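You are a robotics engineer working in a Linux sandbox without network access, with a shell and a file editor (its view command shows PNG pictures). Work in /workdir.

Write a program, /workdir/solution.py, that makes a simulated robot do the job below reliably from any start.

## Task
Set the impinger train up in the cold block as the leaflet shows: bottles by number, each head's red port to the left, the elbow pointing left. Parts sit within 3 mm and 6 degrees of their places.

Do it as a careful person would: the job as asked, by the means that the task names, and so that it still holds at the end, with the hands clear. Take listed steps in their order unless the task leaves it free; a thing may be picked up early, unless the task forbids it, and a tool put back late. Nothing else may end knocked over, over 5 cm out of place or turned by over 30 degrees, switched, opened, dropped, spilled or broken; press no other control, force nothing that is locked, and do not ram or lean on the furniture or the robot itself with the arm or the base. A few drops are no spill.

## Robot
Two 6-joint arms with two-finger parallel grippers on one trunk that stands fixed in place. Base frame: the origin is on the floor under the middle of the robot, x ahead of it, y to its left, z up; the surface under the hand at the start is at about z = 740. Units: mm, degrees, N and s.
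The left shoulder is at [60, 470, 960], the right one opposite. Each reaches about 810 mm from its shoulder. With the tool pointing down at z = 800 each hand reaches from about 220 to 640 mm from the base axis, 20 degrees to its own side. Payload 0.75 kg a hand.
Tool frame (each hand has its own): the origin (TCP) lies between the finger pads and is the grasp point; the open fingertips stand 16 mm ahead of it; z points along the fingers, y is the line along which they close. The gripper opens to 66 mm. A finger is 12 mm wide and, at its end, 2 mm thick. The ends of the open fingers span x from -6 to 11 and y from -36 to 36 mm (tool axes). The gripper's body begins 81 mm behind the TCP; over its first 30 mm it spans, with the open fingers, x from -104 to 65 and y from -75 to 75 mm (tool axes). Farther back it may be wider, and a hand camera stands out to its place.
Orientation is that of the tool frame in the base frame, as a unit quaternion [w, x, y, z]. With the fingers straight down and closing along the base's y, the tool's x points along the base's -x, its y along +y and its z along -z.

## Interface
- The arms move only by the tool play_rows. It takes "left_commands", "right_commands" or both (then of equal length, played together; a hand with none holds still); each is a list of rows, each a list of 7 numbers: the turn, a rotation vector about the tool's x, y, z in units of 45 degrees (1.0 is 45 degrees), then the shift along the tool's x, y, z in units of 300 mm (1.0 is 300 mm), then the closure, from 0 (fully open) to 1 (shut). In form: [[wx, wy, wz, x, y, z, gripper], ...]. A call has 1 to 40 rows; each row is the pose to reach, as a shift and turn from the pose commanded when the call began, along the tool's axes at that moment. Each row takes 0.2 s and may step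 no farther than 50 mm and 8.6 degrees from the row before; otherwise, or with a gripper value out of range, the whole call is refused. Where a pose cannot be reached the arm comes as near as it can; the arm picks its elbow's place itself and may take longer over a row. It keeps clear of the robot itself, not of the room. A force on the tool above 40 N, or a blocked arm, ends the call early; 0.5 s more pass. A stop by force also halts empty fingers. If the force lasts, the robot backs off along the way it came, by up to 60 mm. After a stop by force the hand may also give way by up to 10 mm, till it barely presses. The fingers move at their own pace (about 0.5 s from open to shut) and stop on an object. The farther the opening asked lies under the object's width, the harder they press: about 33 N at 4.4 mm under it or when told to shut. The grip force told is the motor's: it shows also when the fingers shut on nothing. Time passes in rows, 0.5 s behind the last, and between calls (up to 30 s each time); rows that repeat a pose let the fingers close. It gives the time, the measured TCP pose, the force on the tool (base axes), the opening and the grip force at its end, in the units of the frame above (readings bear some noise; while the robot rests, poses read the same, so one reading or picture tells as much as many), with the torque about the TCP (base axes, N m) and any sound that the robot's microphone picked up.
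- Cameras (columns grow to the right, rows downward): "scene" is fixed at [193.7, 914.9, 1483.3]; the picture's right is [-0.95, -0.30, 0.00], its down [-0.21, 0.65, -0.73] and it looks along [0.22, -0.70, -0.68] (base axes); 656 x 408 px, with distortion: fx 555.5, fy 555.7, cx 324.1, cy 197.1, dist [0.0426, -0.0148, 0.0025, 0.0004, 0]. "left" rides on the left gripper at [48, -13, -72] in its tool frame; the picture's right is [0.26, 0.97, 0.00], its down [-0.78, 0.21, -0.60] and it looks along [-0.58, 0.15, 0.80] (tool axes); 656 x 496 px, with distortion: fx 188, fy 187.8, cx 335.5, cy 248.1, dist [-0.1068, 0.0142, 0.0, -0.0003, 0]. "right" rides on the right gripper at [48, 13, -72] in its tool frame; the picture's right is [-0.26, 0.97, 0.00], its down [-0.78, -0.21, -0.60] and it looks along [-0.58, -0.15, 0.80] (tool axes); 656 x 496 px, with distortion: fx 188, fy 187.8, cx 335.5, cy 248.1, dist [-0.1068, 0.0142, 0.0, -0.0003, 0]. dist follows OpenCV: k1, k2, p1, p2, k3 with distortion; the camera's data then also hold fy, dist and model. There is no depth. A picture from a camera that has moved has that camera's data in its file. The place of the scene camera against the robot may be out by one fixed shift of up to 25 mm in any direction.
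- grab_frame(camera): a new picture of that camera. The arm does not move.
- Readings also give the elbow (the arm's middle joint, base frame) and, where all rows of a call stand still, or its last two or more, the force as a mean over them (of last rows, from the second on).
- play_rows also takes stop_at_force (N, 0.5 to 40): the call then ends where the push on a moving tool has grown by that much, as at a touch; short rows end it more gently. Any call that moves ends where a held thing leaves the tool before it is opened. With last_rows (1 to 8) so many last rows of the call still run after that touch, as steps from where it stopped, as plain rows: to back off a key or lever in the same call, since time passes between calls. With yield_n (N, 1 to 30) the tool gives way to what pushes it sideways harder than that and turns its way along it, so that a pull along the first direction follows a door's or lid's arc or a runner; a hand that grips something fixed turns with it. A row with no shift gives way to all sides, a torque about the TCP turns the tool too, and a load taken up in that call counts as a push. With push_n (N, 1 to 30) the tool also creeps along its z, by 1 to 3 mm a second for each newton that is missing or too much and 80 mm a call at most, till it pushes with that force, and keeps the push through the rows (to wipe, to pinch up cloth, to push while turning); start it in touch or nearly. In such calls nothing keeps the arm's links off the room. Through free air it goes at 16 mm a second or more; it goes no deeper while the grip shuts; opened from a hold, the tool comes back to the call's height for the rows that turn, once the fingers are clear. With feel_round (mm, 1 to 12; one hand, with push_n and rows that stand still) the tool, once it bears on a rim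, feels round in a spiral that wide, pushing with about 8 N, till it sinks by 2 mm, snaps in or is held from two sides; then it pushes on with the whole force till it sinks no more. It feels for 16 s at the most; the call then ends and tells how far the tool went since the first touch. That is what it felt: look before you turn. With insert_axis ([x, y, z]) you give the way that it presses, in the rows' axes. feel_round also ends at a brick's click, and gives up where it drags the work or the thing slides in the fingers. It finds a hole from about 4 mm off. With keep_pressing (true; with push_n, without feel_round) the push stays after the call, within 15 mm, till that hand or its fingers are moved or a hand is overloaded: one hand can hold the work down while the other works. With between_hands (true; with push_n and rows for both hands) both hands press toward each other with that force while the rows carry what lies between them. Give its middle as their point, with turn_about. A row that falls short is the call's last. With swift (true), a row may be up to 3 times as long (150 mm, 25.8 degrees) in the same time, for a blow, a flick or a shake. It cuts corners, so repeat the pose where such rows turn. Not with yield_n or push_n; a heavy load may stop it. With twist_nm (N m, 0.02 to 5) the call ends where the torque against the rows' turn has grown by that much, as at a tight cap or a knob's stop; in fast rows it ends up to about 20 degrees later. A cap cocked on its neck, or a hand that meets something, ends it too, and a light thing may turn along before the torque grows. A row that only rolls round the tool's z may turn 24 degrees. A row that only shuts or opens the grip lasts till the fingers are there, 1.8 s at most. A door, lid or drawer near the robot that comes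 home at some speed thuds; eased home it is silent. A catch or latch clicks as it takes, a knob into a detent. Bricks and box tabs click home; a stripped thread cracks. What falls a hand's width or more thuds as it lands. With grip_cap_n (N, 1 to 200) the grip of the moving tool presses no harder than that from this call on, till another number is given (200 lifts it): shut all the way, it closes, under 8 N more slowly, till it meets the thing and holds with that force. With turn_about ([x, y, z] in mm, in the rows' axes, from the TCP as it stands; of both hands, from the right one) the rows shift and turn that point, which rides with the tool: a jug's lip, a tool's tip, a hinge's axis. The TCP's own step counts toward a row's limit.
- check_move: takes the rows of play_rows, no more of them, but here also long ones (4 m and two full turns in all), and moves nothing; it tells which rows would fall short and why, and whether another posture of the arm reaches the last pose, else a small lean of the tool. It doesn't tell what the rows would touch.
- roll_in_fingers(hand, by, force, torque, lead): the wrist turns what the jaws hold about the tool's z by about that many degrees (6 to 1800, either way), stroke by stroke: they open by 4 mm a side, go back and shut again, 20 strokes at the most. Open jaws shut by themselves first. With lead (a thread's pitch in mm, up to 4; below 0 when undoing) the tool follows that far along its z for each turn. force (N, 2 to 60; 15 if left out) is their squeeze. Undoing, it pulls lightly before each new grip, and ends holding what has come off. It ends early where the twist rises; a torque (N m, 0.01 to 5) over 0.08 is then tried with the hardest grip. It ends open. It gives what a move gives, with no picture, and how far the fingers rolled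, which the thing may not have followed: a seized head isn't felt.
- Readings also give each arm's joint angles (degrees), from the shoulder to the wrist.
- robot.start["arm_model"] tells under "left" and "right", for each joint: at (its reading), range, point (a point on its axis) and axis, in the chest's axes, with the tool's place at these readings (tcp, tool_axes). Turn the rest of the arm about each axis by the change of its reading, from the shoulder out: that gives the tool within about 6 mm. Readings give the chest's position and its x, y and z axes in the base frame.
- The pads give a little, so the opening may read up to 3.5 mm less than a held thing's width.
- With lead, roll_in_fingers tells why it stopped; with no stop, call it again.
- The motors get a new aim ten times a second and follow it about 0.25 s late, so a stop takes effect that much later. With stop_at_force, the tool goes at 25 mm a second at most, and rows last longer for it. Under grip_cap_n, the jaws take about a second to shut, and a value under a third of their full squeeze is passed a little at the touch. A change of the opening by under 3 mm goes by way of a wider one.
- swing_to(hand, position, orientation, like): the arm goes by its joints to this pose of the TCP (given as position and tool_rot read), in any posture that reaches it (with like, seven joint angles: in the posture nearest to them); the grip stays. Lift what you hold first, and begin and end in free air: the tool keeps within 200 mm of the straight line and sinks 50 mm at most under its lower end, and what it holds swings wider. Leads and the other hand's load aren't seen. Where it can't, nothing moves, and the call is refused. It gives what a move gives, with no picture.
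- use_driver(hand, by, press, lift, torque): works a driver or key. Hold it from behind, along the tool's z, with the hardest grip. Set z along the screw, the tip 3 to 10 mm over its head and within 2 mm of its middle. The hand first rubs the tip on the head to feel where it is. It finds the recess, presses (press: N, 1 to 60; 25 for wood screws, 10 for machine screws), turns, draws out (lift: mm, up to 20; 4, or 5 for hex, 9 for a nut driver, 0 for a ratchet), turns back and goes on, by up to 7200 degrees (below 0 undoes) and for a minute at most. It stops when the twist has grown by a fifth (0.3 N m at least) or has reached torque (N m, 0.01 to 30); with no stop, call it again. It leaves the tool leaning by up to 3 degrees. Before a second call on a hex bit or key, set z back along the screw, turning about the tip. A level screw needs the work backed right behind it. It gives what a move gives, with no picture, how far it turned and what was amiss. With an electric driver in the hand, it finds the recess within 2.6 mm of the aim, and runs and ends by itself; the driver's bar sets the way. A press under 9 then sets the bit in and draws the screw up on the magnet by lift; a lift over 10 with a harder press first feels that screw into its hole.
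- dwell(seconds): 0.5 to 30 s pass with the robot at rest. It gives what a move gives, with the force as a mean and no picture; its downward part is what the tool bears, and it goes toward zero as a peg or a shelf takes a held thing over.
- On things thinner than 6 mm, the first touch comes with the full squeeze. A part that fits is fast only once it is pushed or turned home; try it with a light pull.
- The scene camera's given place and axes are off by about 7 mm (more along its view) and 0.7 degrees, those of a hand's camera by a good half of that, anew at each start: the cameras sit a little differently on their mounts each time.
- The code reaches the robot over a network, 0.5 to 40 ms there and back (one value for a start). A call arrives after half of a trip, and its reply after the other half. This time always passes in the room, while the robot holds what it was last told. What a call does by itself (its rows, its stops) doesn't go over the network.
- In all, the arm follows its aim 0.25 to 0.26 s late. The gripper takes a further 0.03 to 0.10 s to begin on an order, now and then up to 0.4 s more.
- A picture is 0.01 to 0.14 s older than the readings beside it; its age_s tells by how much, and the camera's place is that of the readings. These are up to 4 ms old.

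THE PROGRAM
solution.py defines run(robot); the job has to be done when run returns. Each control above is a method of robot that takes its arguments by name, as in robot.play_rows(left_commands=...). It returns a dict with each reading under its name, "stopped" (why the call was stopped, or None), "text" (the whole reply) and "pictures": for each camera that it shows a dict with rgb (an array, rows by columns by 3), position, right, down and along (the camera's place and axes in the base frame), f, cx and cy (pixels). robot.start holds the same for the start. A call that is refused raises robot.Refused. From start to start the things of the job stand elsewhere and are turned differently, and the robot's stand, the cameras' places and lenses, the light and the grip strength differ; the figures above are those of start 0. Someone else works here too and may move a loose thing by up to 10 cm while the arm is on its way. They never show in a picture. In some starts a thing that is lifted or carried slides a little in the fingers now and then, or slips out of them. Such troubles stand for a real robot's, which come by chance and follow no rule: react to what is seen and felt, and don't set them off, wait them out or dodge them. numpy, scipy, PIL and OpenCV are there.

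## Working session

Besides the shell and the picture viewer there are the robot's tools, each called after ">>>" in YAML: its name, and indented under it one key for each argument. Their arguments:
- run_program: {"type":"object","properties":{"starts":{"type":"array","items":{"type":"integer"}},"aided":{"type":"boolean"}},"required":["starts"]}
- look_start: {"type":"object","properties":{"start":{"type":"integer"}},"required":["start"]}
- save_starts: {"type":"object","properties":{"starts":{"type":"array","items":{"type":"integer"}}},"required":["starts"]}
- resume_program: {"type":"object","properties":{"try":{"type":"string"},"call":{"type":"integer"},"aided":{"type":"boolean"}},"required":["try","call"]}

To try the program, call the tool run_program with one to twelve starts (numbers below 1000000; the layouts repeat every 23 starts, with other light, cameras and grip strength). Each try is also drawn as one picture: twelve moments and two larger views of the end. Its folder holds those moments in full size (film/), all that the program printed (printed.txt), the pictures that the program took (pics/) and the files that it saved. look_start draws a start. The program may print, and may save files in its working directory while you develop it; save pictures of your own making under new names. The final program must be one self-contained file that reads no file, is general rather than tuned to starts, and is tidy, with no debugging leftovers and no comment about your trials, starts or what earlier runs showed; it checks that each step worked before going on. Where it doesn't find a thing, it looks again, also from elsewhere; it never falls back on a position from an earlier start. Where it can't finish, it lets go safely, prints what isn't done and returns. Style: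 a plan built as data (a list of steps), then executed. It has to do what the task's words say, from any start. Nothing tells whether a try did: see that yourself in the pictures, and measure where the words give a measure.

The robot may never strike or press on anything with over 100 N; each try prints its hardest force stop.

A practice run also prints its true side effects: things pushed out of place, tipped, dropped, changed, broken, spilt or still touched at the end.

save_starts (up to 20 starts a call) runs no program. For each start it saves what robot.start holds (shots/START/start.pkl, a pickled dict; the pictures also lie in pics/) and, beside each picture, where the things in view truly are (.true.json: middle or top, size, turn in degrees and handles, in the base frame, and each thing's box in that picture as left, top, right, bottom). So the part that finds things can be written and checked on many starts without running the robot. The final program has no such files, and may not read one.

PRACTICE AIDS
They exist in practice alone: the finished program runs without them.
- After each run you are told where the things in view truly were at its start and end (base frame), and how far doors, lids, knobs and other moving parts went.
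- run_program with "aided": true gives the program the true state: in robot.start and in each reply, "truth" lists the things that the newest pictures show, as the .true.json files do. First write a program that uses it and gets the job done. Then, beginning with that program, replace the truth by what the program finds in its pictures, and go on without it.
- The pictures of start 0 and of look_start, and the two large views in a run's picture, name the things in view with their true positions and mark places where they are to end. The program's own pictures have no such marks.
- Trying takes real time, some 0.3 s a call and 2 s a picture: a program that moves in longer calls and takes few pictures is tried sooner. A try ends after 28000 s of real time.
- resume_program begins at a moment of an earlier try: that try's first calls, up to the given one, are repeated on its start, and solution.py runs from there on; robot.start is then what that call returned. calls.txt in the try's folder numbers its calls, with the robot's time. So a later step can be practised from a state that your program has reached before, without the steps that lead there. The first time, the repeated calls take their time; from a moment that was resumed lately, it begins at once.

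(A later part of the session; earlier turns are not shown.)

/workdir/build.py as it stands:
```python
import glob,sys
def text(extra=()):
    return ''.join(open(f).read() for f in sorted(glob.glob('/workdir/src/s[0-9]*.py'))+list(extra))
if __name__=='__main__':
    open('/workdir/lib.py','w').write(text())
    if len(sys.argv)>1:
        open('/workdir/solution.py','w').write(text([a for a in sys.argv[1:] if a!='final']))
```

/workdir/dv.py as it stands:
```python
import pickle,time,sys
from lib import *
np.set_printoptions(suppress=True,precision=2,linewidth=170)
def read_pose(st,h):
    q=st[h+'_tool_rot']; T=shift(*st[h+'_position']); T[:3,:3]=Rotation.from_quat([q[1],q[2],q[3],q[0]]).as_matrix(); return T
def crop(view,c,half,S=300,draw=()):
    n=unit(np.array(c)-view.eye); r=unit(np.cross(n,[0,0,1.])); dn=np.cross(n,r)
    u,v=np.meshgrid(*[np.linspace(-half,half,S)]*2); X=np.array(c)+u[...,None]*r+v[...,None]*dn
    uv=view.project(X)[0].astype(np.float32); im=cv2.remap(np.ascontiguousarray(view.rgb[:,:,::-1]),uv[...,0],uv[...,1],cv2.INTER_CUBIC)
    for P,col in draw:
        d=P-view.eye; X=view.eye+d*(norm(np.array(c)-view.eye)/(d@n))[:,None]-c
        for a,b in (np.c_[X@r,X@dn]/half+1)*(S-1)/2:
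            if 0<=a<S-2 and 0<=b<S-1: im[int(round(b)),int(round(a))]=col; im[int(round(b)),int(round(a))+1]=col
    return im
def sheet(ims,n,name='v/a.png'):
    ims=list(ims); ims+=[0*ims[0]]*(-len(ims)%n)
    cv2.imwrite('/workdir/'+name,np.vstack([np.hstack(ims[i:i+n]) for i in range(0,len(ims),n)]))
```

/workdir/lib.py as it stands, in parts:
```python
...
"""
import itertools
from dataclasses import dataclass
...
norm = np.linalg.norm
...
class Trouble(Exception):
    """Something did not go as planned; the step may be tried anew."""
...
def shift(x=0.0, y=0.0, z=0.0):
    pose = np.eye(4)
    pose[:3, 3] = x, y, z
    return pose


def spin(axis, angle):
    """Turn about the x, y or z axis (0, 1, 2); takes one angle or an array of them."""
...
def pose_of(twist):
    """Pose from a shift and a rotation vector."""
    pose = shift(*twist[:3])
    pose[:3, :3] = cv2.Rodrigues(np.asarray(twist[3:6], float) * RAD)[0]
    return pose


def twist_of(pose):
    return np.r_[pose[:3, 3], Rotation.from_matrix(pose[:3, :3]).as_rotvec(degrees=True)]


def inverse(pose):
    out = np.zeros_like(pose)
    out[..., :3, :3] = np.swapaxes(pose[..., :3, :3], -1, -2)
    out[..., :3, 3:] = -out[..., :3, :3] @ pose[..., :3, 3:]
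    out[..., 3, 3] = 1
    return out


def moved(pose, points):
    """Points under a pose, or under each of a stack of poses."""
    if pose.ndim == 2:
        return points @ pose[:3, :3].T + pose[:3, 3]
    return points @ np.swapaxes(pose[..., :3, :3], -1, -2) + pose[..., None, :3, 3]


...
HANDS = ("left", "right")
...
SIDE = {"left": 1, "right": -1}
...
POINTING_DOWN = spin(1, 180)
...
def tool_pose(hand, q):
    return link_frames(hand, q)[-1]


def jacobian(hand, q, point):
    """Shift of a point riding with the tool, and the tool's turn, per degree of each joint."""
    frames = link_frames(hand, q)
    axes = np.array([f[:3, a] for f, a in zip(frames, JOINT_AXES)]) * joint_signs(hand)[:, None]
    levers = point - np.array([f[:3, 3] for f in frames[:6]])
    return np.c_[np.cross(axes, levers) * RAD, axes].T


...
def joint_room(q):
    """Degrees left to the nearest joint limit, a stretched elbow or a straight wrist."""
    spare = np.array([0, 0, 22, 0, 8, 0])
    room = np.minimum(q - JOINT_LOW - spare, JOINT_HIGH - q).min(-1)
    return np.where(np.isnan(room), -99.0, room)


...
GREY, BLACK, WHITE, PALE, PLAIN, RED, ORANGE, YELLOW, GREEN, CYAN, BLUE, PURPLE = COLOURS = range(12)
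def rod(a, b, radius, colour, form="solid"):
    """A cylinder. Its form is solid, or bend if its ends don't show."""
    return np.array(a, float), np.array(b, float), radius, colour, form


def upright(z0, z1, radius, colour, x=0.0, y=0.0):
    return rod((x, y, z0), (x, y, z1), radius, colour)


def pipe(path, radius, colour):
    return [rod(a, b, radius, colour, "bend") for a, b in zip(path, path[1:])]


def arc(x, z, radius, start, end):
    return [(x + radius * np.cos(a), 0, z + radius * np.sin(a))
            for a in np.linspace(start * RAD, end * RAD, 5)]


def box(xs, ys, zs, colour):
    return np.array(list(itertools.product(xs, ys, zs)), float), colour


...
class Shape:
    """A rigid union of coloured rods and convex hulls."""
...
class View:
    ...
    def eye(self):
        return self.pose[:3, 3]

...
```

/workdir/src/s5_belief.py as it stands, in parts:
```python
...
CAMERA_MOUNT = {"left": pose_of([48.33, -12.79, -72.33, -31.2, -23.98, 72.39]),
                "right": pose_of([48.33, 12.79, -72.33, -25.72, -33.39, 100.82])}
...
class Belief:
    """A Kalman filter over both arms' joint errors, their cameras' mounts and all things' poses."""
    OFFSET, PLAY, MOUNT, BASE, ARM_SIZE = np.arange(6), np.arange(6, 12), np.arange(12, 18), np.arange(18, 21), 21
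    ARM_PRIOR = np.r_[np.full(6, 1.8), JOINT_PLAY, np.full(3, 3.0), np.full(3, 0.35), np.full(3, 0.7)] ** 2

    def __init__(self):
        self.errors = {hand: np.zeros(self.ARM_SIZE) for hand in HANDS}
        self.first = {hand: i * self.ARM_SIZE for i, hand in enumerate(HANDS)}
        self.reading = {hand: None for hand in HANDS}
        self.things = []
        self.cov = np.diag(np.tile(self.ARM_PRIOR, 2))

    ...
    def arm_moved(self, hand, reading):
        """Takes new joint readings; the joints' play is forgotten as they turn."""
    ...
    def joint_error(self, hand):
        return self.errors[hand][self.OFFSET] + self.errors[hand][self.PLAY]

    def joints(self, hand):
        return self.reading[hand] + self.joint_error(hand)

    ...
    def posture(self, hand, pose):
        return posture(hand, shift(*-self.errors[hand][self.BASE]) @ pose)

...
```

View /workdir/v/a.png

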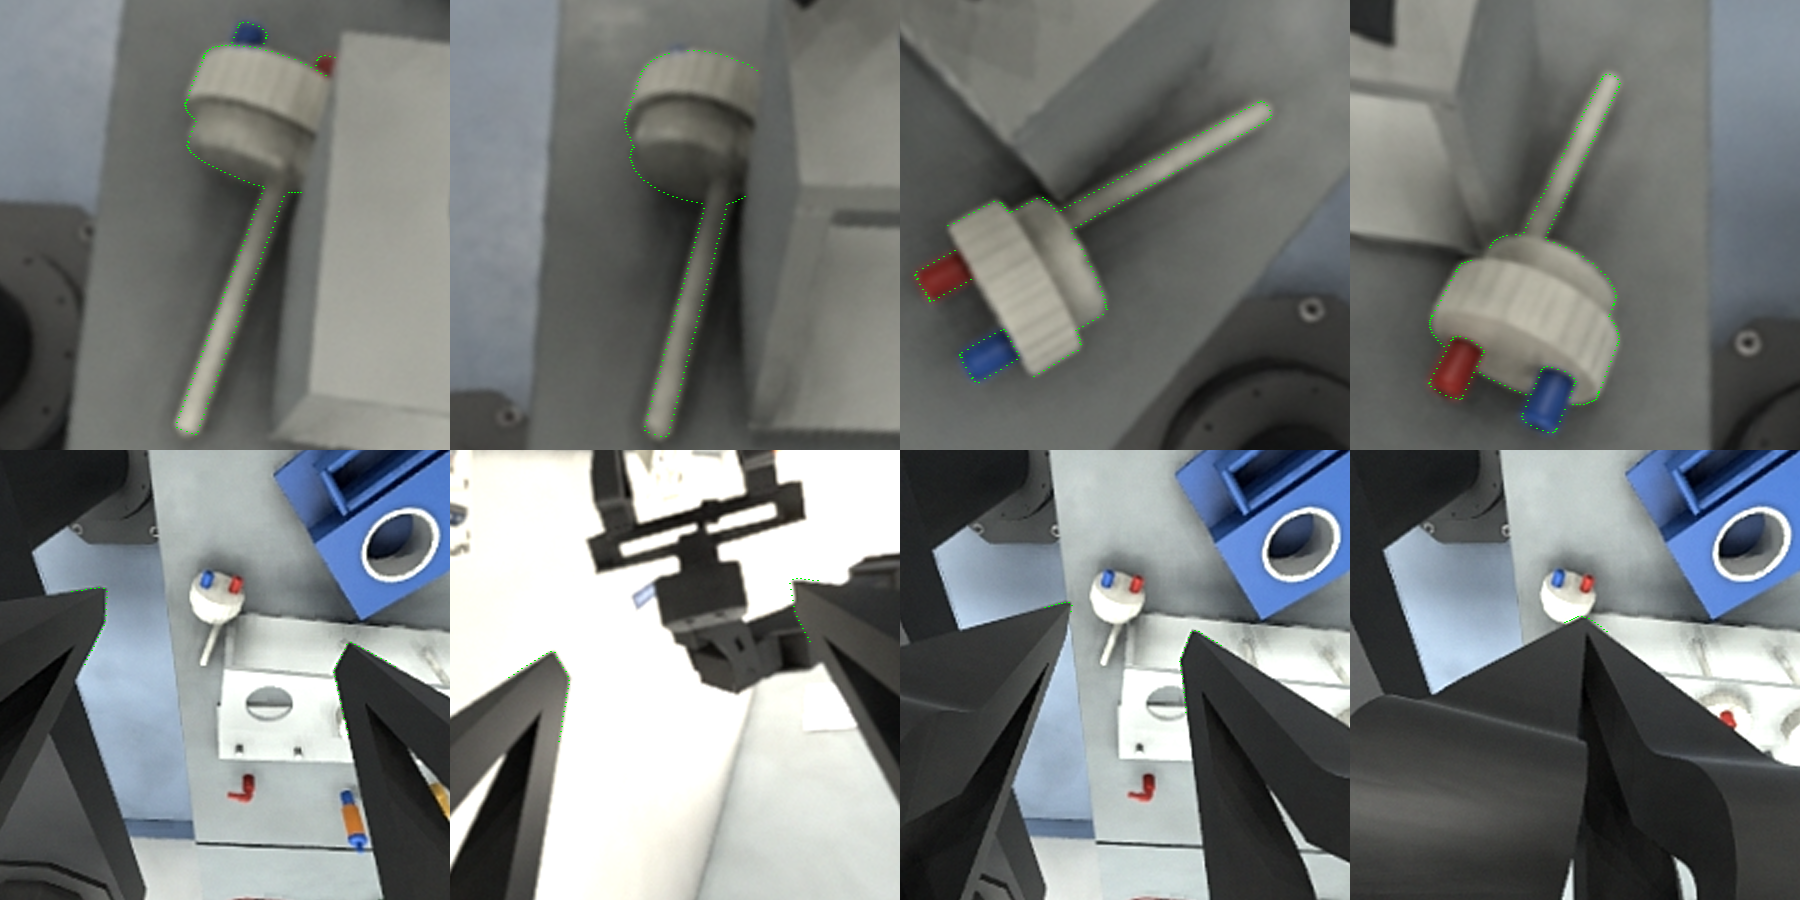

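```bash
cd /workdir; rm -f blockfit2.pkl; ls runs/007_start6 runs/007_start6/pics | head -14; head -5 runs/007_start6/calls.txt; df -h /workdir | tail -1; du -sh runs
python - <<'E'
p='src/s5_belief.py'; s=open(p).read()
s=s.replace("np.full(3, 3.0), np.full(3, 0.35), np.full(3, 0.7)]","3, 3, 5, np.full(3, 0.35), np.full(3, 1.2)]")
open(p,'w').write(s)
E
cat > src/s4_models.py <<'E'


# ---------------------------------------------------------------- the parts and the hands

X, Y, Z = np.eye(3)
WELLS = [((i - 1.5) * 70, -22.0) for i in range(4)]
SLOTS = [(-70.0, 34.0), (70.0, 34.0)]
BLOCK_FLOOR, BLOCK_TOP = 9.0, 47.0
BOTTLE_HEIGHT, CAP_HEIGHT, PORT_HEIGHT, PORT_X, STEM_LENGTH = 100.0, 14.0, 12.0, 12.0, 82.0
RACK_TOP = 93.0


@dataclass
class Hold:
    """A spot to pinch: a round one across its axis from any side, a flat one along its axis."""
    point: tuple
    axis: np.ndarray
    width: float
    depth: float = 6.0         # tool z at which the point comes to lie
    round: bool = True
    flaw: float = 0.0          # how much worse it is than the best spot for setting the part in


@dataclass(eq=False)
class Kind:
    name: str
    shape: Shape
    key: int                   # the colour by which it is sought
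    count: int = 1
    holds: tuple = ()
    turns: tuple = (0,)        # turns about z that leave it the same
    way_in: tuple = ()         # stations (x, z) above its seat; it engages just below the last


def bottle(name, colour):
    shape = Shape([upright(0, BOTTLE_HEIGHT, 21.17, GREY), upright(59, 81, 21.2, colour)])
    holds = [Hold((0, 0, z), Z, 42, 3, flaw=flaw) for z, flaw in ((86, 0), (68, 0.3), (42, 9))]
    return Kind(name, shape, colour, 1, holds, range(0, 360, 15), [(0, 60), (0, 43)])


def bevelled(half, bevel):
    boxes = [box(*[(-h, h) for h in np.array(half) - bevel * (1 - axis)], GREY)[0] for axis in (X, Y, Z)]
    return np.vstack(boxes) + half[2] * Z


def socket(x, colour):
    return upright(0, 18.8, 7.7, colour, x)


BLOCK = Kind("cold block", Shape(
    [upright(5, BLOCK_TOP, 24.8, WHITE, *well) for well in WELLS],
    [box((-150, 150), (-60, 60), (3.8, 9.3), BLUE), box((-150, 150), (-60, 13.5), (3.8, 44.7), BLUE),
     box((-145, 145), (-60.8, -59), (9, 42), PLAIN)]
    + [box((x - 55.5, x + 55.5), (y - 15.4, y + 15.4), (5, 45.4), BLUE) for x, y in SLOTS], 4.0), BLUE)
RACK = Kind("rack", Shape(hulls=[
    box((-148, 148), (-30, 30), (RACK_TOP - 1, RACK_TOP - 0.5), PALE),
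    box((-148, 148), (-30, 30), (RACK_TOP - 5, RACK_TOP - 1), GREY), box((-148, 148), (-30, 30), (0, 6), PLAIN)]
    + [box((143 * s, 148 * s), (-30, 30), (0, RACK_TOP - 1), GREY) for s in (-1, 1)], spacing=5.0), WHITE)
BOARD = Kind("peg board", Shape(hulls=[
    box((-160, 160), (-45, 45), (7.5, 8), PALE), box((-160, 160), (-45, 45), (0, 7.5), GREY)], spacing=5.0), WHITE)
BOTTLES = [bottle(f"bottle {i + 1}", colour) for i, colour in enumerate((RED, YELLOW, GREEN, PURPLE))]
ICE_PACK = Kind(
    "ice pack", Shape(hulls=[(bevelled((50, 9.9, 37.5), 1.7), CYAN)], spacing=3.0), CYAN, 2,
    [Hold((x, 0, z), Y, 20, 2, False, abs(x) / 40 + 9 * (z < 50)) for x in (-34, -17, 0, 17, 34) for z in (35, 58)],
    (0, 180), [(0, 60), (0, 42)])
HEAD = Kind(
    "head", Shape([upright(0, CAP_HEIGHT, 21.8, WHITE), upright(-10.2, 0, 17.3, WHITE),
                   upright(-STEM_LENGTH + 1, -10, 2.9, WHITE, -9.2)]
                  + [upright(CAP_HEIGHT, CAP_HEIGHT + PORT_HEIGHT, 4.1, colour, x)
                     for x, colour in ((-PORT_X, RED), (PORT_X, BLUE))], spacing=1.5), RED, 4,
    [Hold((0, 0, 10), Z, 44, 10), Hold((-9.2, 0, -28), Z, 6, 9, flaw=9)]
    + [Hold((x, 0, 23), Z, 8.2, 10.5, flaw=2) for x in (-PORT_X, PORT_X)],
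    way_in=[(5, 100), (5, 88), (3, 32), (0, 16)])
BRIDGE = Kind(
    "bridge", Shape([socket(x, YELLOW) for x in (-23, 23)] + pipe(
        [(23, 0, 18.8)] + arc(12.1, 30.7, 10.9, 0, 90) + arc(-12.1, 30.7, 10.9, 90, 180) + [(-23, 0, 18.8)],
        5.75, YELLOW), spacing=1.5), YELLOW, 3,
    [Hold((0, 0, 41.6), X, 11.5)] + [Hold((x, 0, 41.6), Y, 11.5, 8, False, 0.5) for x in (-9, 9)]
    + [Hold((x, 0, 36), Y, 11.5, 8, False, 2) for x in (-21, 21)]
    + [Hold((x, 0, 11), Z, 15.3, 9, flaw=2.5) for x in (-23, 23)],
    (0, 180), [(0, 34), (0, 16)])
ELBOW = Kind(
    "elbow", Shape([socket(0, RED), rod((-5.5, 0, 31.8), (-11.7, 0, 31.8), 5.25, RED),
                    rod((-6.4, 0, 31.8), (-26.4, 0, 31.8), 3.35, RED)]
                   + pipe([(0, 0, 18.8)] + arc(-6.4, 25.4, 6.4, 0, 90), 5.25, RED), spacing=1.5), RED, 1,
    [Hold((0, 0, 12), Z, 15.3, 9), Hold((-2.5, 0, 30), Y, 10.5, 9, False, 0.2),
     Hold((-20, 0, 31.8), X, 6.7, 9, flaw=3)],
    way_in=[(0, 34), (0, 16)])
DRYER = Kind(
    "drying tube", Shape([upright(0, 22.1, 8, BLUE), upright(22.1, 61.8, 10.9, ORANGE),
                          upright(61.8, 66.5, 11.3, BLUE), upright(66.5, 79.2, 3.45, BLUE)], spacing=1.5), ORANGE, 1,
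    [Hold((0, 0, 33), Z, 22, 6), Hold((0, 0, 54), Z, 22, 6, flaw=0.2), Hold((0, 0, 11), Z, 16, 9, flaw=1)],
    range(0, 360, 15), [(0, 34), (0, 16)])
PARTS = BOTTLES + [ICE_PACK, DRYER, ELBOW, BRIDGE, HEAD]

OPENING = 66.0
PAD_X = 3.0


def wedge(sections, side, opening, colour):
    """A piece of one finger from cross-sections (z, xs, ys), with y counted from the pad."""
    return np.array([(x, side * (y + opening / 2), z) for z, xs, ys in sections for x in xs for y in ys]), colour


@functools.lru_cache(maxsize=8)
def finger_looks(opening):
    """The fingers as their own camera sees them."""
    tip = (13.9, (-0.9, 9.0), (-0.4, 1.1)), (-16, (-10.5, 15.1), (2.1, 14.5))
    shank = (-12, (-10, 15), (1.3, 14)), (-40, (-19, 21), (3, 30)), (-66, (-24, 26), (3, 34))
    return Shape(hulls=[wedge(piece, side, opening, colour) for side in (-1, 1)
                        for piece, colour in ((tip, BLACK), (shank, PLAIN))], spacing=1.5)


def hand_bulk(hand, opening):
    """The room that a hand takes up: first its fingers, then its body."""
    return _hand_bulk(hand, round(opening))


@functools.lru_cache(maxsize=None)
def _hand_bulk(hand, opening):
    finger = (15.5, (-2.5, 8.5), (0, 2)), (-48, (-23, 25), (0, 28)), (-71, (-24, 26), (0, 28))
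    camera_y = -13 * SIDE[hand]
    body = (((-26, 26), (-79, 79), (-104, -68)), ((20, 69), (camera_y - 17, camera_y + 17), (-98, -66)),
            ((-127, -20), (-34, 34), (-135, -80)), ((-49, 30), (-39, 39), (-235, -100)))
    return Shape(hulls=[wedge(finger, side, opening, PLAIN) for side in (-1, 1)] + [box(*b, PLAIN) for b in body])
E
sed -i 's/^import itertools/import functools\nimport itertools/' src/s1_geom.py
cat > src/s6_arms.py <<'E'


# ---------------------------------------------------------------- driving the arms

# A joint comes to rest SAG beyond its command, give or take FRICTION against the way it came.
SAG = np.array([0, 1.3, 0.55, 0, 0.1, 0])
FRICTION = np.array([0.25, 0.8, 0.5, 0.1, 0.1, 0.2])


class Arms:
    """Commands in joint space, turned into rows; every reply goes into the belief."""

    def __init__(self, robot, belief):
        self.robot, self.belief = robot, belief
        self.command = dict.fromkeys(HANDS)
        self.closure = dict.fromkeys(HANDS, 0.0)
        self.width = {}
        self._note(robot.start)
        self.picture_shift = {
            hand: robot.start["pictures"][hand]["position"] - (self._read(robot.start, hand) @ CAMERA_MOUNT[hand])[:3, 3]
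            for hand in HANDS}

    @staticmethod
    def _read(reply, hand):
        pose = shift(*reply[f"{hand}_position"])
        pose[:3, :3] = Rotation.from_quat(np.roll(reply[f"{hand}_tool_rot"], -1)).as_matrix()
        return pose

    def _note(self, reply):
        for hand in HANDS:
            self._note_pose(hand, self._read(reply, hand))
            self.width[hand] = reply[f"{hand}_width"]

    def _note_pose(self, hand, pose):
        q = posture(hand, pose)
        if not np.isnan(q).any():
            self.belief.arm_moved(hand, q)

    def picture(self, hand):
        picture = self.robot.grab_frame(camera=hand)["pictures"][hand]
        pose = shift(*(picture["position"] - self.picture_shift[hand]))
        pose[:3, :3] = Rotation.from_matrix(np.c_[picture["right"], picture["down"], picture["along"]]).as_matrix()
        self._note_pose(hand, pose @ inverse(CAMERA_MOUNT[hand]))
        return picture

    def swing(self, hand, q):
        """Goes to a command by the joints, so that the command is exactly known from then on."""
        pose = tool_pose(hand, q)
        orientation = np.roll(Rotation.from_matrix(pose[:3, :3]).as_quat(), 1)
        try:
            self._note(self.robot.swing_to(hand=hand, position=pose[:3, 3].tolist(), orientation=orientation.tolist(),
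                                           like=np.insert(q, 2, 0).tolist()))
        except self.robot.Refused as refusal:
            raise Trouble(f"the {hand} arm can't swing: {refusal}")
        self.command[hand] = q

    def _commanded(self, hand):
        if self.command[hand] is None:
            self.swing(hand, self.belief.reading[hand] - SAG)
        return self.command[hand]

    def play(self, hand, commands, step=40.0, rest=0, closures=()):
        """Goes through joint commands, at most step mm a row, and stays for rest rows."""
        path = [self._commanded(hand)]
        for q in commands:
            poses = tool_pose(hand, np.linspace(path[-1], q, 9))
            gaps = np.array([twist_of(t) for t in inverse(poses[:-1]) @ poses[1:]])
            count = int(8.2 * max(norm(gaps[:, :3], axis=1).max() / step, norm(gaps[:, 3:], axis=1).max() / 8)) + 1
            path += list(np.linspace(path[-1], q, count + 1)[1:])
        closures = [self.closure[hand]] * (len(path) - 1) + list(closures)
        closures += closures[-1:] * rest
        path += path[-1:] * (len(closures) + 1 - len(path))
        for first in range(0, len(closures), 40):
            poses = tool_pose(hand, np.array(path[first:first + 41]))
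            twists = [twist_of(t) for t in inverse(poses[0]) @ poses[1:]]
            rows = [[*(t[3:] / 45).tolist(), *(t[:3] / 300).tolist(), float(c)] for t, c in zip(twists, closures[first:])]
            try:
                reply = self.robot.play_rows(**{f"{hand}_commands": rows})
            except self.robot.Refused as refusal:
                raise Trouble(f"the {hand} arm's move was refused: {refusal}")
            self._note(reply)
            self.command[hand], self.closure[hand] = path[first + len(rows)], rows[-1][6]
            if reply["stopped"] or "out of reach" in reply["text"]:
                self.command[hand] = None
                raise Trouble(f"the {hand} arm stopped: {reply['stopped'] or 'out of reach'}")

    def travel(self, hand, postures, step=40.0, rest=2):
        """Goes through true postures in free air, easing off at each."""
        commands, last = [], self.belief.joints(hand)
        for q in postures:
            commands += [q - self.belief.joint_error(hand) - SAG + FRICTION * np.tanh((q - last) / 2)] * 2
            last = q
        self.play(hand, commands, step, rest)

    def _lead(self, hand, change, share):
        """How far the command must run ahead of the reading for the joints to start on a change."""
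        lead = self._commanded(hand) - self.belief.reading[hand]
        return np.where(change > 0.08, np.maximum(lead, share * FRICTION - SAG),
                        np.where(change < -0.08, np.minimum(lead, -share * FRICTION - SAG), lead))

    def line(self, hand, pose, step=10.0, rest=1):
        """Takes the tool straight to a pose."""
        self._commanded(hand)
        start = self.belief.tool(hand)
        twist = twist_of(inverse(start) @ pose)
        count = int(norm(twist[:3]) / step) + 1
        qs = self.belief.posture(hand, np.array([start @ pose_of(twist * k / count) for k in range(1, count + 1)]))
        if joint_room(qs).min() < -6:
            raise Trouble(f"the {hand} arm can't go straight there")
        lead = self._lead(hand, qs[-1] - self.belief.joints(hand), 0.9)
        self.play(hand, qs - self.belief.joint_error(hand) + lead, rest=rest)

    def miss(self, hand, pose, focus):
        """Shift of the focus (a point in the tool's frame) and turn that are still lacking."""
        tool = self.belief.tool(hand)
        return np.r_[moved(pose, focus) - moved(tool, focus), twist_of(pose @ inverse(tool))[3:]]

    def trim(self, hand, pose, focus, mm, degrees=1.0, tries=6):
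        """Nudges the joints till the focus is within mm (one number, or x, y, z) of where the pose has it."""
        scale = np.r_[np.broadcast_to(mm, 3), np.full(3, degrees)]
        for _ in range(tries):
            miss = self.miss(hand, pose, focus) / scale
            if max(norm(miss[:3]), norm(miss[3:])) < 1:
                return True
            slope = jacobian(hand, self.belief.joints(hand), moved(self.belief.tool(hand), focus)) / scale[:, None]
            reluctance = np.diag(0.6 / np.array([0.5, 0.15, 0.2, 0.5, 0.5, 0.5])) / max(1, norm(miss) / 4)
            change = np.linalg.lstsq(np.vstack([slope, reluctance]), np.r_[miss, np.zeros(6)], rcond=None)[0]
            self.play(hand, [self.belief.reading[hand] + self._lead(hand, change, 0.6) + 0.8 * change], rest=1)
        return False

    def relax(self, hand):
        """Takes the strain out of the arm where it stands."""
        self.play(hand, [self.belief.reading[hand] - SAG])

    def open_to(self, hand, opening):
        closure = float(np.clip(1 - opening / OPENING, 0, 1))
        if abs(closure - self.closure[hand]) > 0.01:
            self.play(hand, [], closures=[closure] * 3)

    def shut(self, hand, width):
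        """Closes gently on something that wide, then squeezes."""
        self.play(hand, [], closures=[*np.linspace(self.closure[hand], 1 - max(width - 3, 0) / OPENING, 5)[1:], 1, 1, 1])


def tool_at(x, y, z, heading, pitch, roll=0):
    """A tool pose: fingers down, pitched outward toward the heading, rolled about themselves."""
    return shift(x, y, z) @ spin(2, heading) @ spin(1, -pitch) @ POINTING_DOWN @ spin(2, roll)


def own_side(hand, x, y, z, heading, pitch, roll=0):
    """A tool pose given for the left hand, mirrored for the right one."""
    side = SIDE[hand]
    return tool_at(x, side * y, z, side * heading, pitch, side * roll)


PARKED = (290, 540, 1080, 0, 10)
SURVEY = ((330, 60, 990, -45, 20, -30), (480, 90, 980, -35, 30, 25), (290, 270, 980, -20, 8), (520, 290, 975, -10, 15, -50),
          (540, 480, 975, 0, 10, 30), (310, 500, 980, -10, 8, 10))
E
cat > src/dev_rec.py <<'E'


# ======================= development only
import pickle, time, os
np.set_printoptions(suppress=True, precision=2, linewidth=170)


class Recorder:
    def __init__(self, robot):
        self._r, self.start, self.Refused, self.log, self.last, self.truth = robot, robot.start, robot.Refused, [], dict(robot.start), {}
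        self.keep('start', {}, robot.start)

    def keep(self, name, k, r):
        s = {a: b for a, b in r.items() if a != 'pictures'}
        s['pictures'] = {c: {a: b for a, b in p.items() if a != 'rgb'} for c, p in (r.get('pictures') or {}).items()}
        self.last.update(s); self.log.append((name, k, s))

    def __getattr__(self, name):
        def call(**k):
            try: r = getattr(self._r, name)(**k)
            except self.Refused as e:
                self.log.append((name, k, {'refused': str(e)})); raise
            self.keep(name, k, r); return r
        return call

    def save(self): pickle.dump(self.log, open('log.pkl', 'wb'))
E
cat > src/dev_survey.py <<'E'


def run(robot):
    robot = Recorder(robot)
    try:
        B = Belief(); A = Arms(robot, B)
        for h in sorted(HANDS, key=lambda h: -SIDE[h] * B.tool(h)[1, 3]): A.swing(h, posture(h, own_side(h, *PARKED)))
        for h in HANDS:
            for p in SURVEY:
                A.travel(h, [B.posture(h, own_side(h, *p))]); A.picture(h)
            A.travel(h, [B.posture(h, own_side(h, *PARKED))])
        print(robot.last['t'])
    finally: robot.save()
E
python build.py src/dev_rec.py src/dev_survey.py; python - <<'E'
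from dv import *
for h in HANDS:
    for p in SURVEY+(PARKED,): q=posture(h,own_side(h,*p)); print(q,joint_room(q))
E
```

```text
runs/007_start6:
calls.txt
film
film.png
log.pkl
pics
printed.txt
solution.py

runs/007_start6/pics:
000_left.json
000_left.png
000_right.json
000_right.png
1 2.0 s swing_to
2 3.3 s swing_to
3 5.8 s play_rows
4 5.8 s grab_frame
5 7.6 s play_rows
/dev/vda        252G  2.2G   80G   3% /
489M	runs
[58.49 13.95 87.41 -5.33 59.26 45.44] 41.50537404933964
[ 43.66  23.29  78.05  -5.72  49.08 -13.73] 41.07955590879281
[ 43.06 -12.69 119.74  -3.43  65.62  24.27] 56.94386359850632
[22.69 17.98 83.36 -3.62 64.05 63.86] 52.017568677843244
[ -1.29  18.23  82.25   0.24  69.52 -31.35] 51.76506387855683
[ -8.89 -23.19 128.94   2.81  66.71 -29.83] 49.06252707627212
[-19.72 -28.63 113.88   3.37  85.34 -19.71] 40.66194266807203
[58.49 13.95 87.41 -5.33 59.26 45.44] 41.50537404933964
[ 43.66  23.29  78.05  -5.72  49.08 -13.73] 41.07955590879281
[ 43.06 -12.69 119.74  -3.43  65.62  24.27] 56.94386359850632
[22.69 17.98 83.36 -3.62 64.05 63.86] 52.017568677843244
[ -1.29  18.23  82.25   0.24  69.52 -31.35] 51.76506387855683
[ -8.89 -23.19 128.94   2.81  66.71 -29.83] 49.06252707627212
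[-19.72 -28.63 113.88   3.37  85.34 -19.71] 40.66194266807203
```

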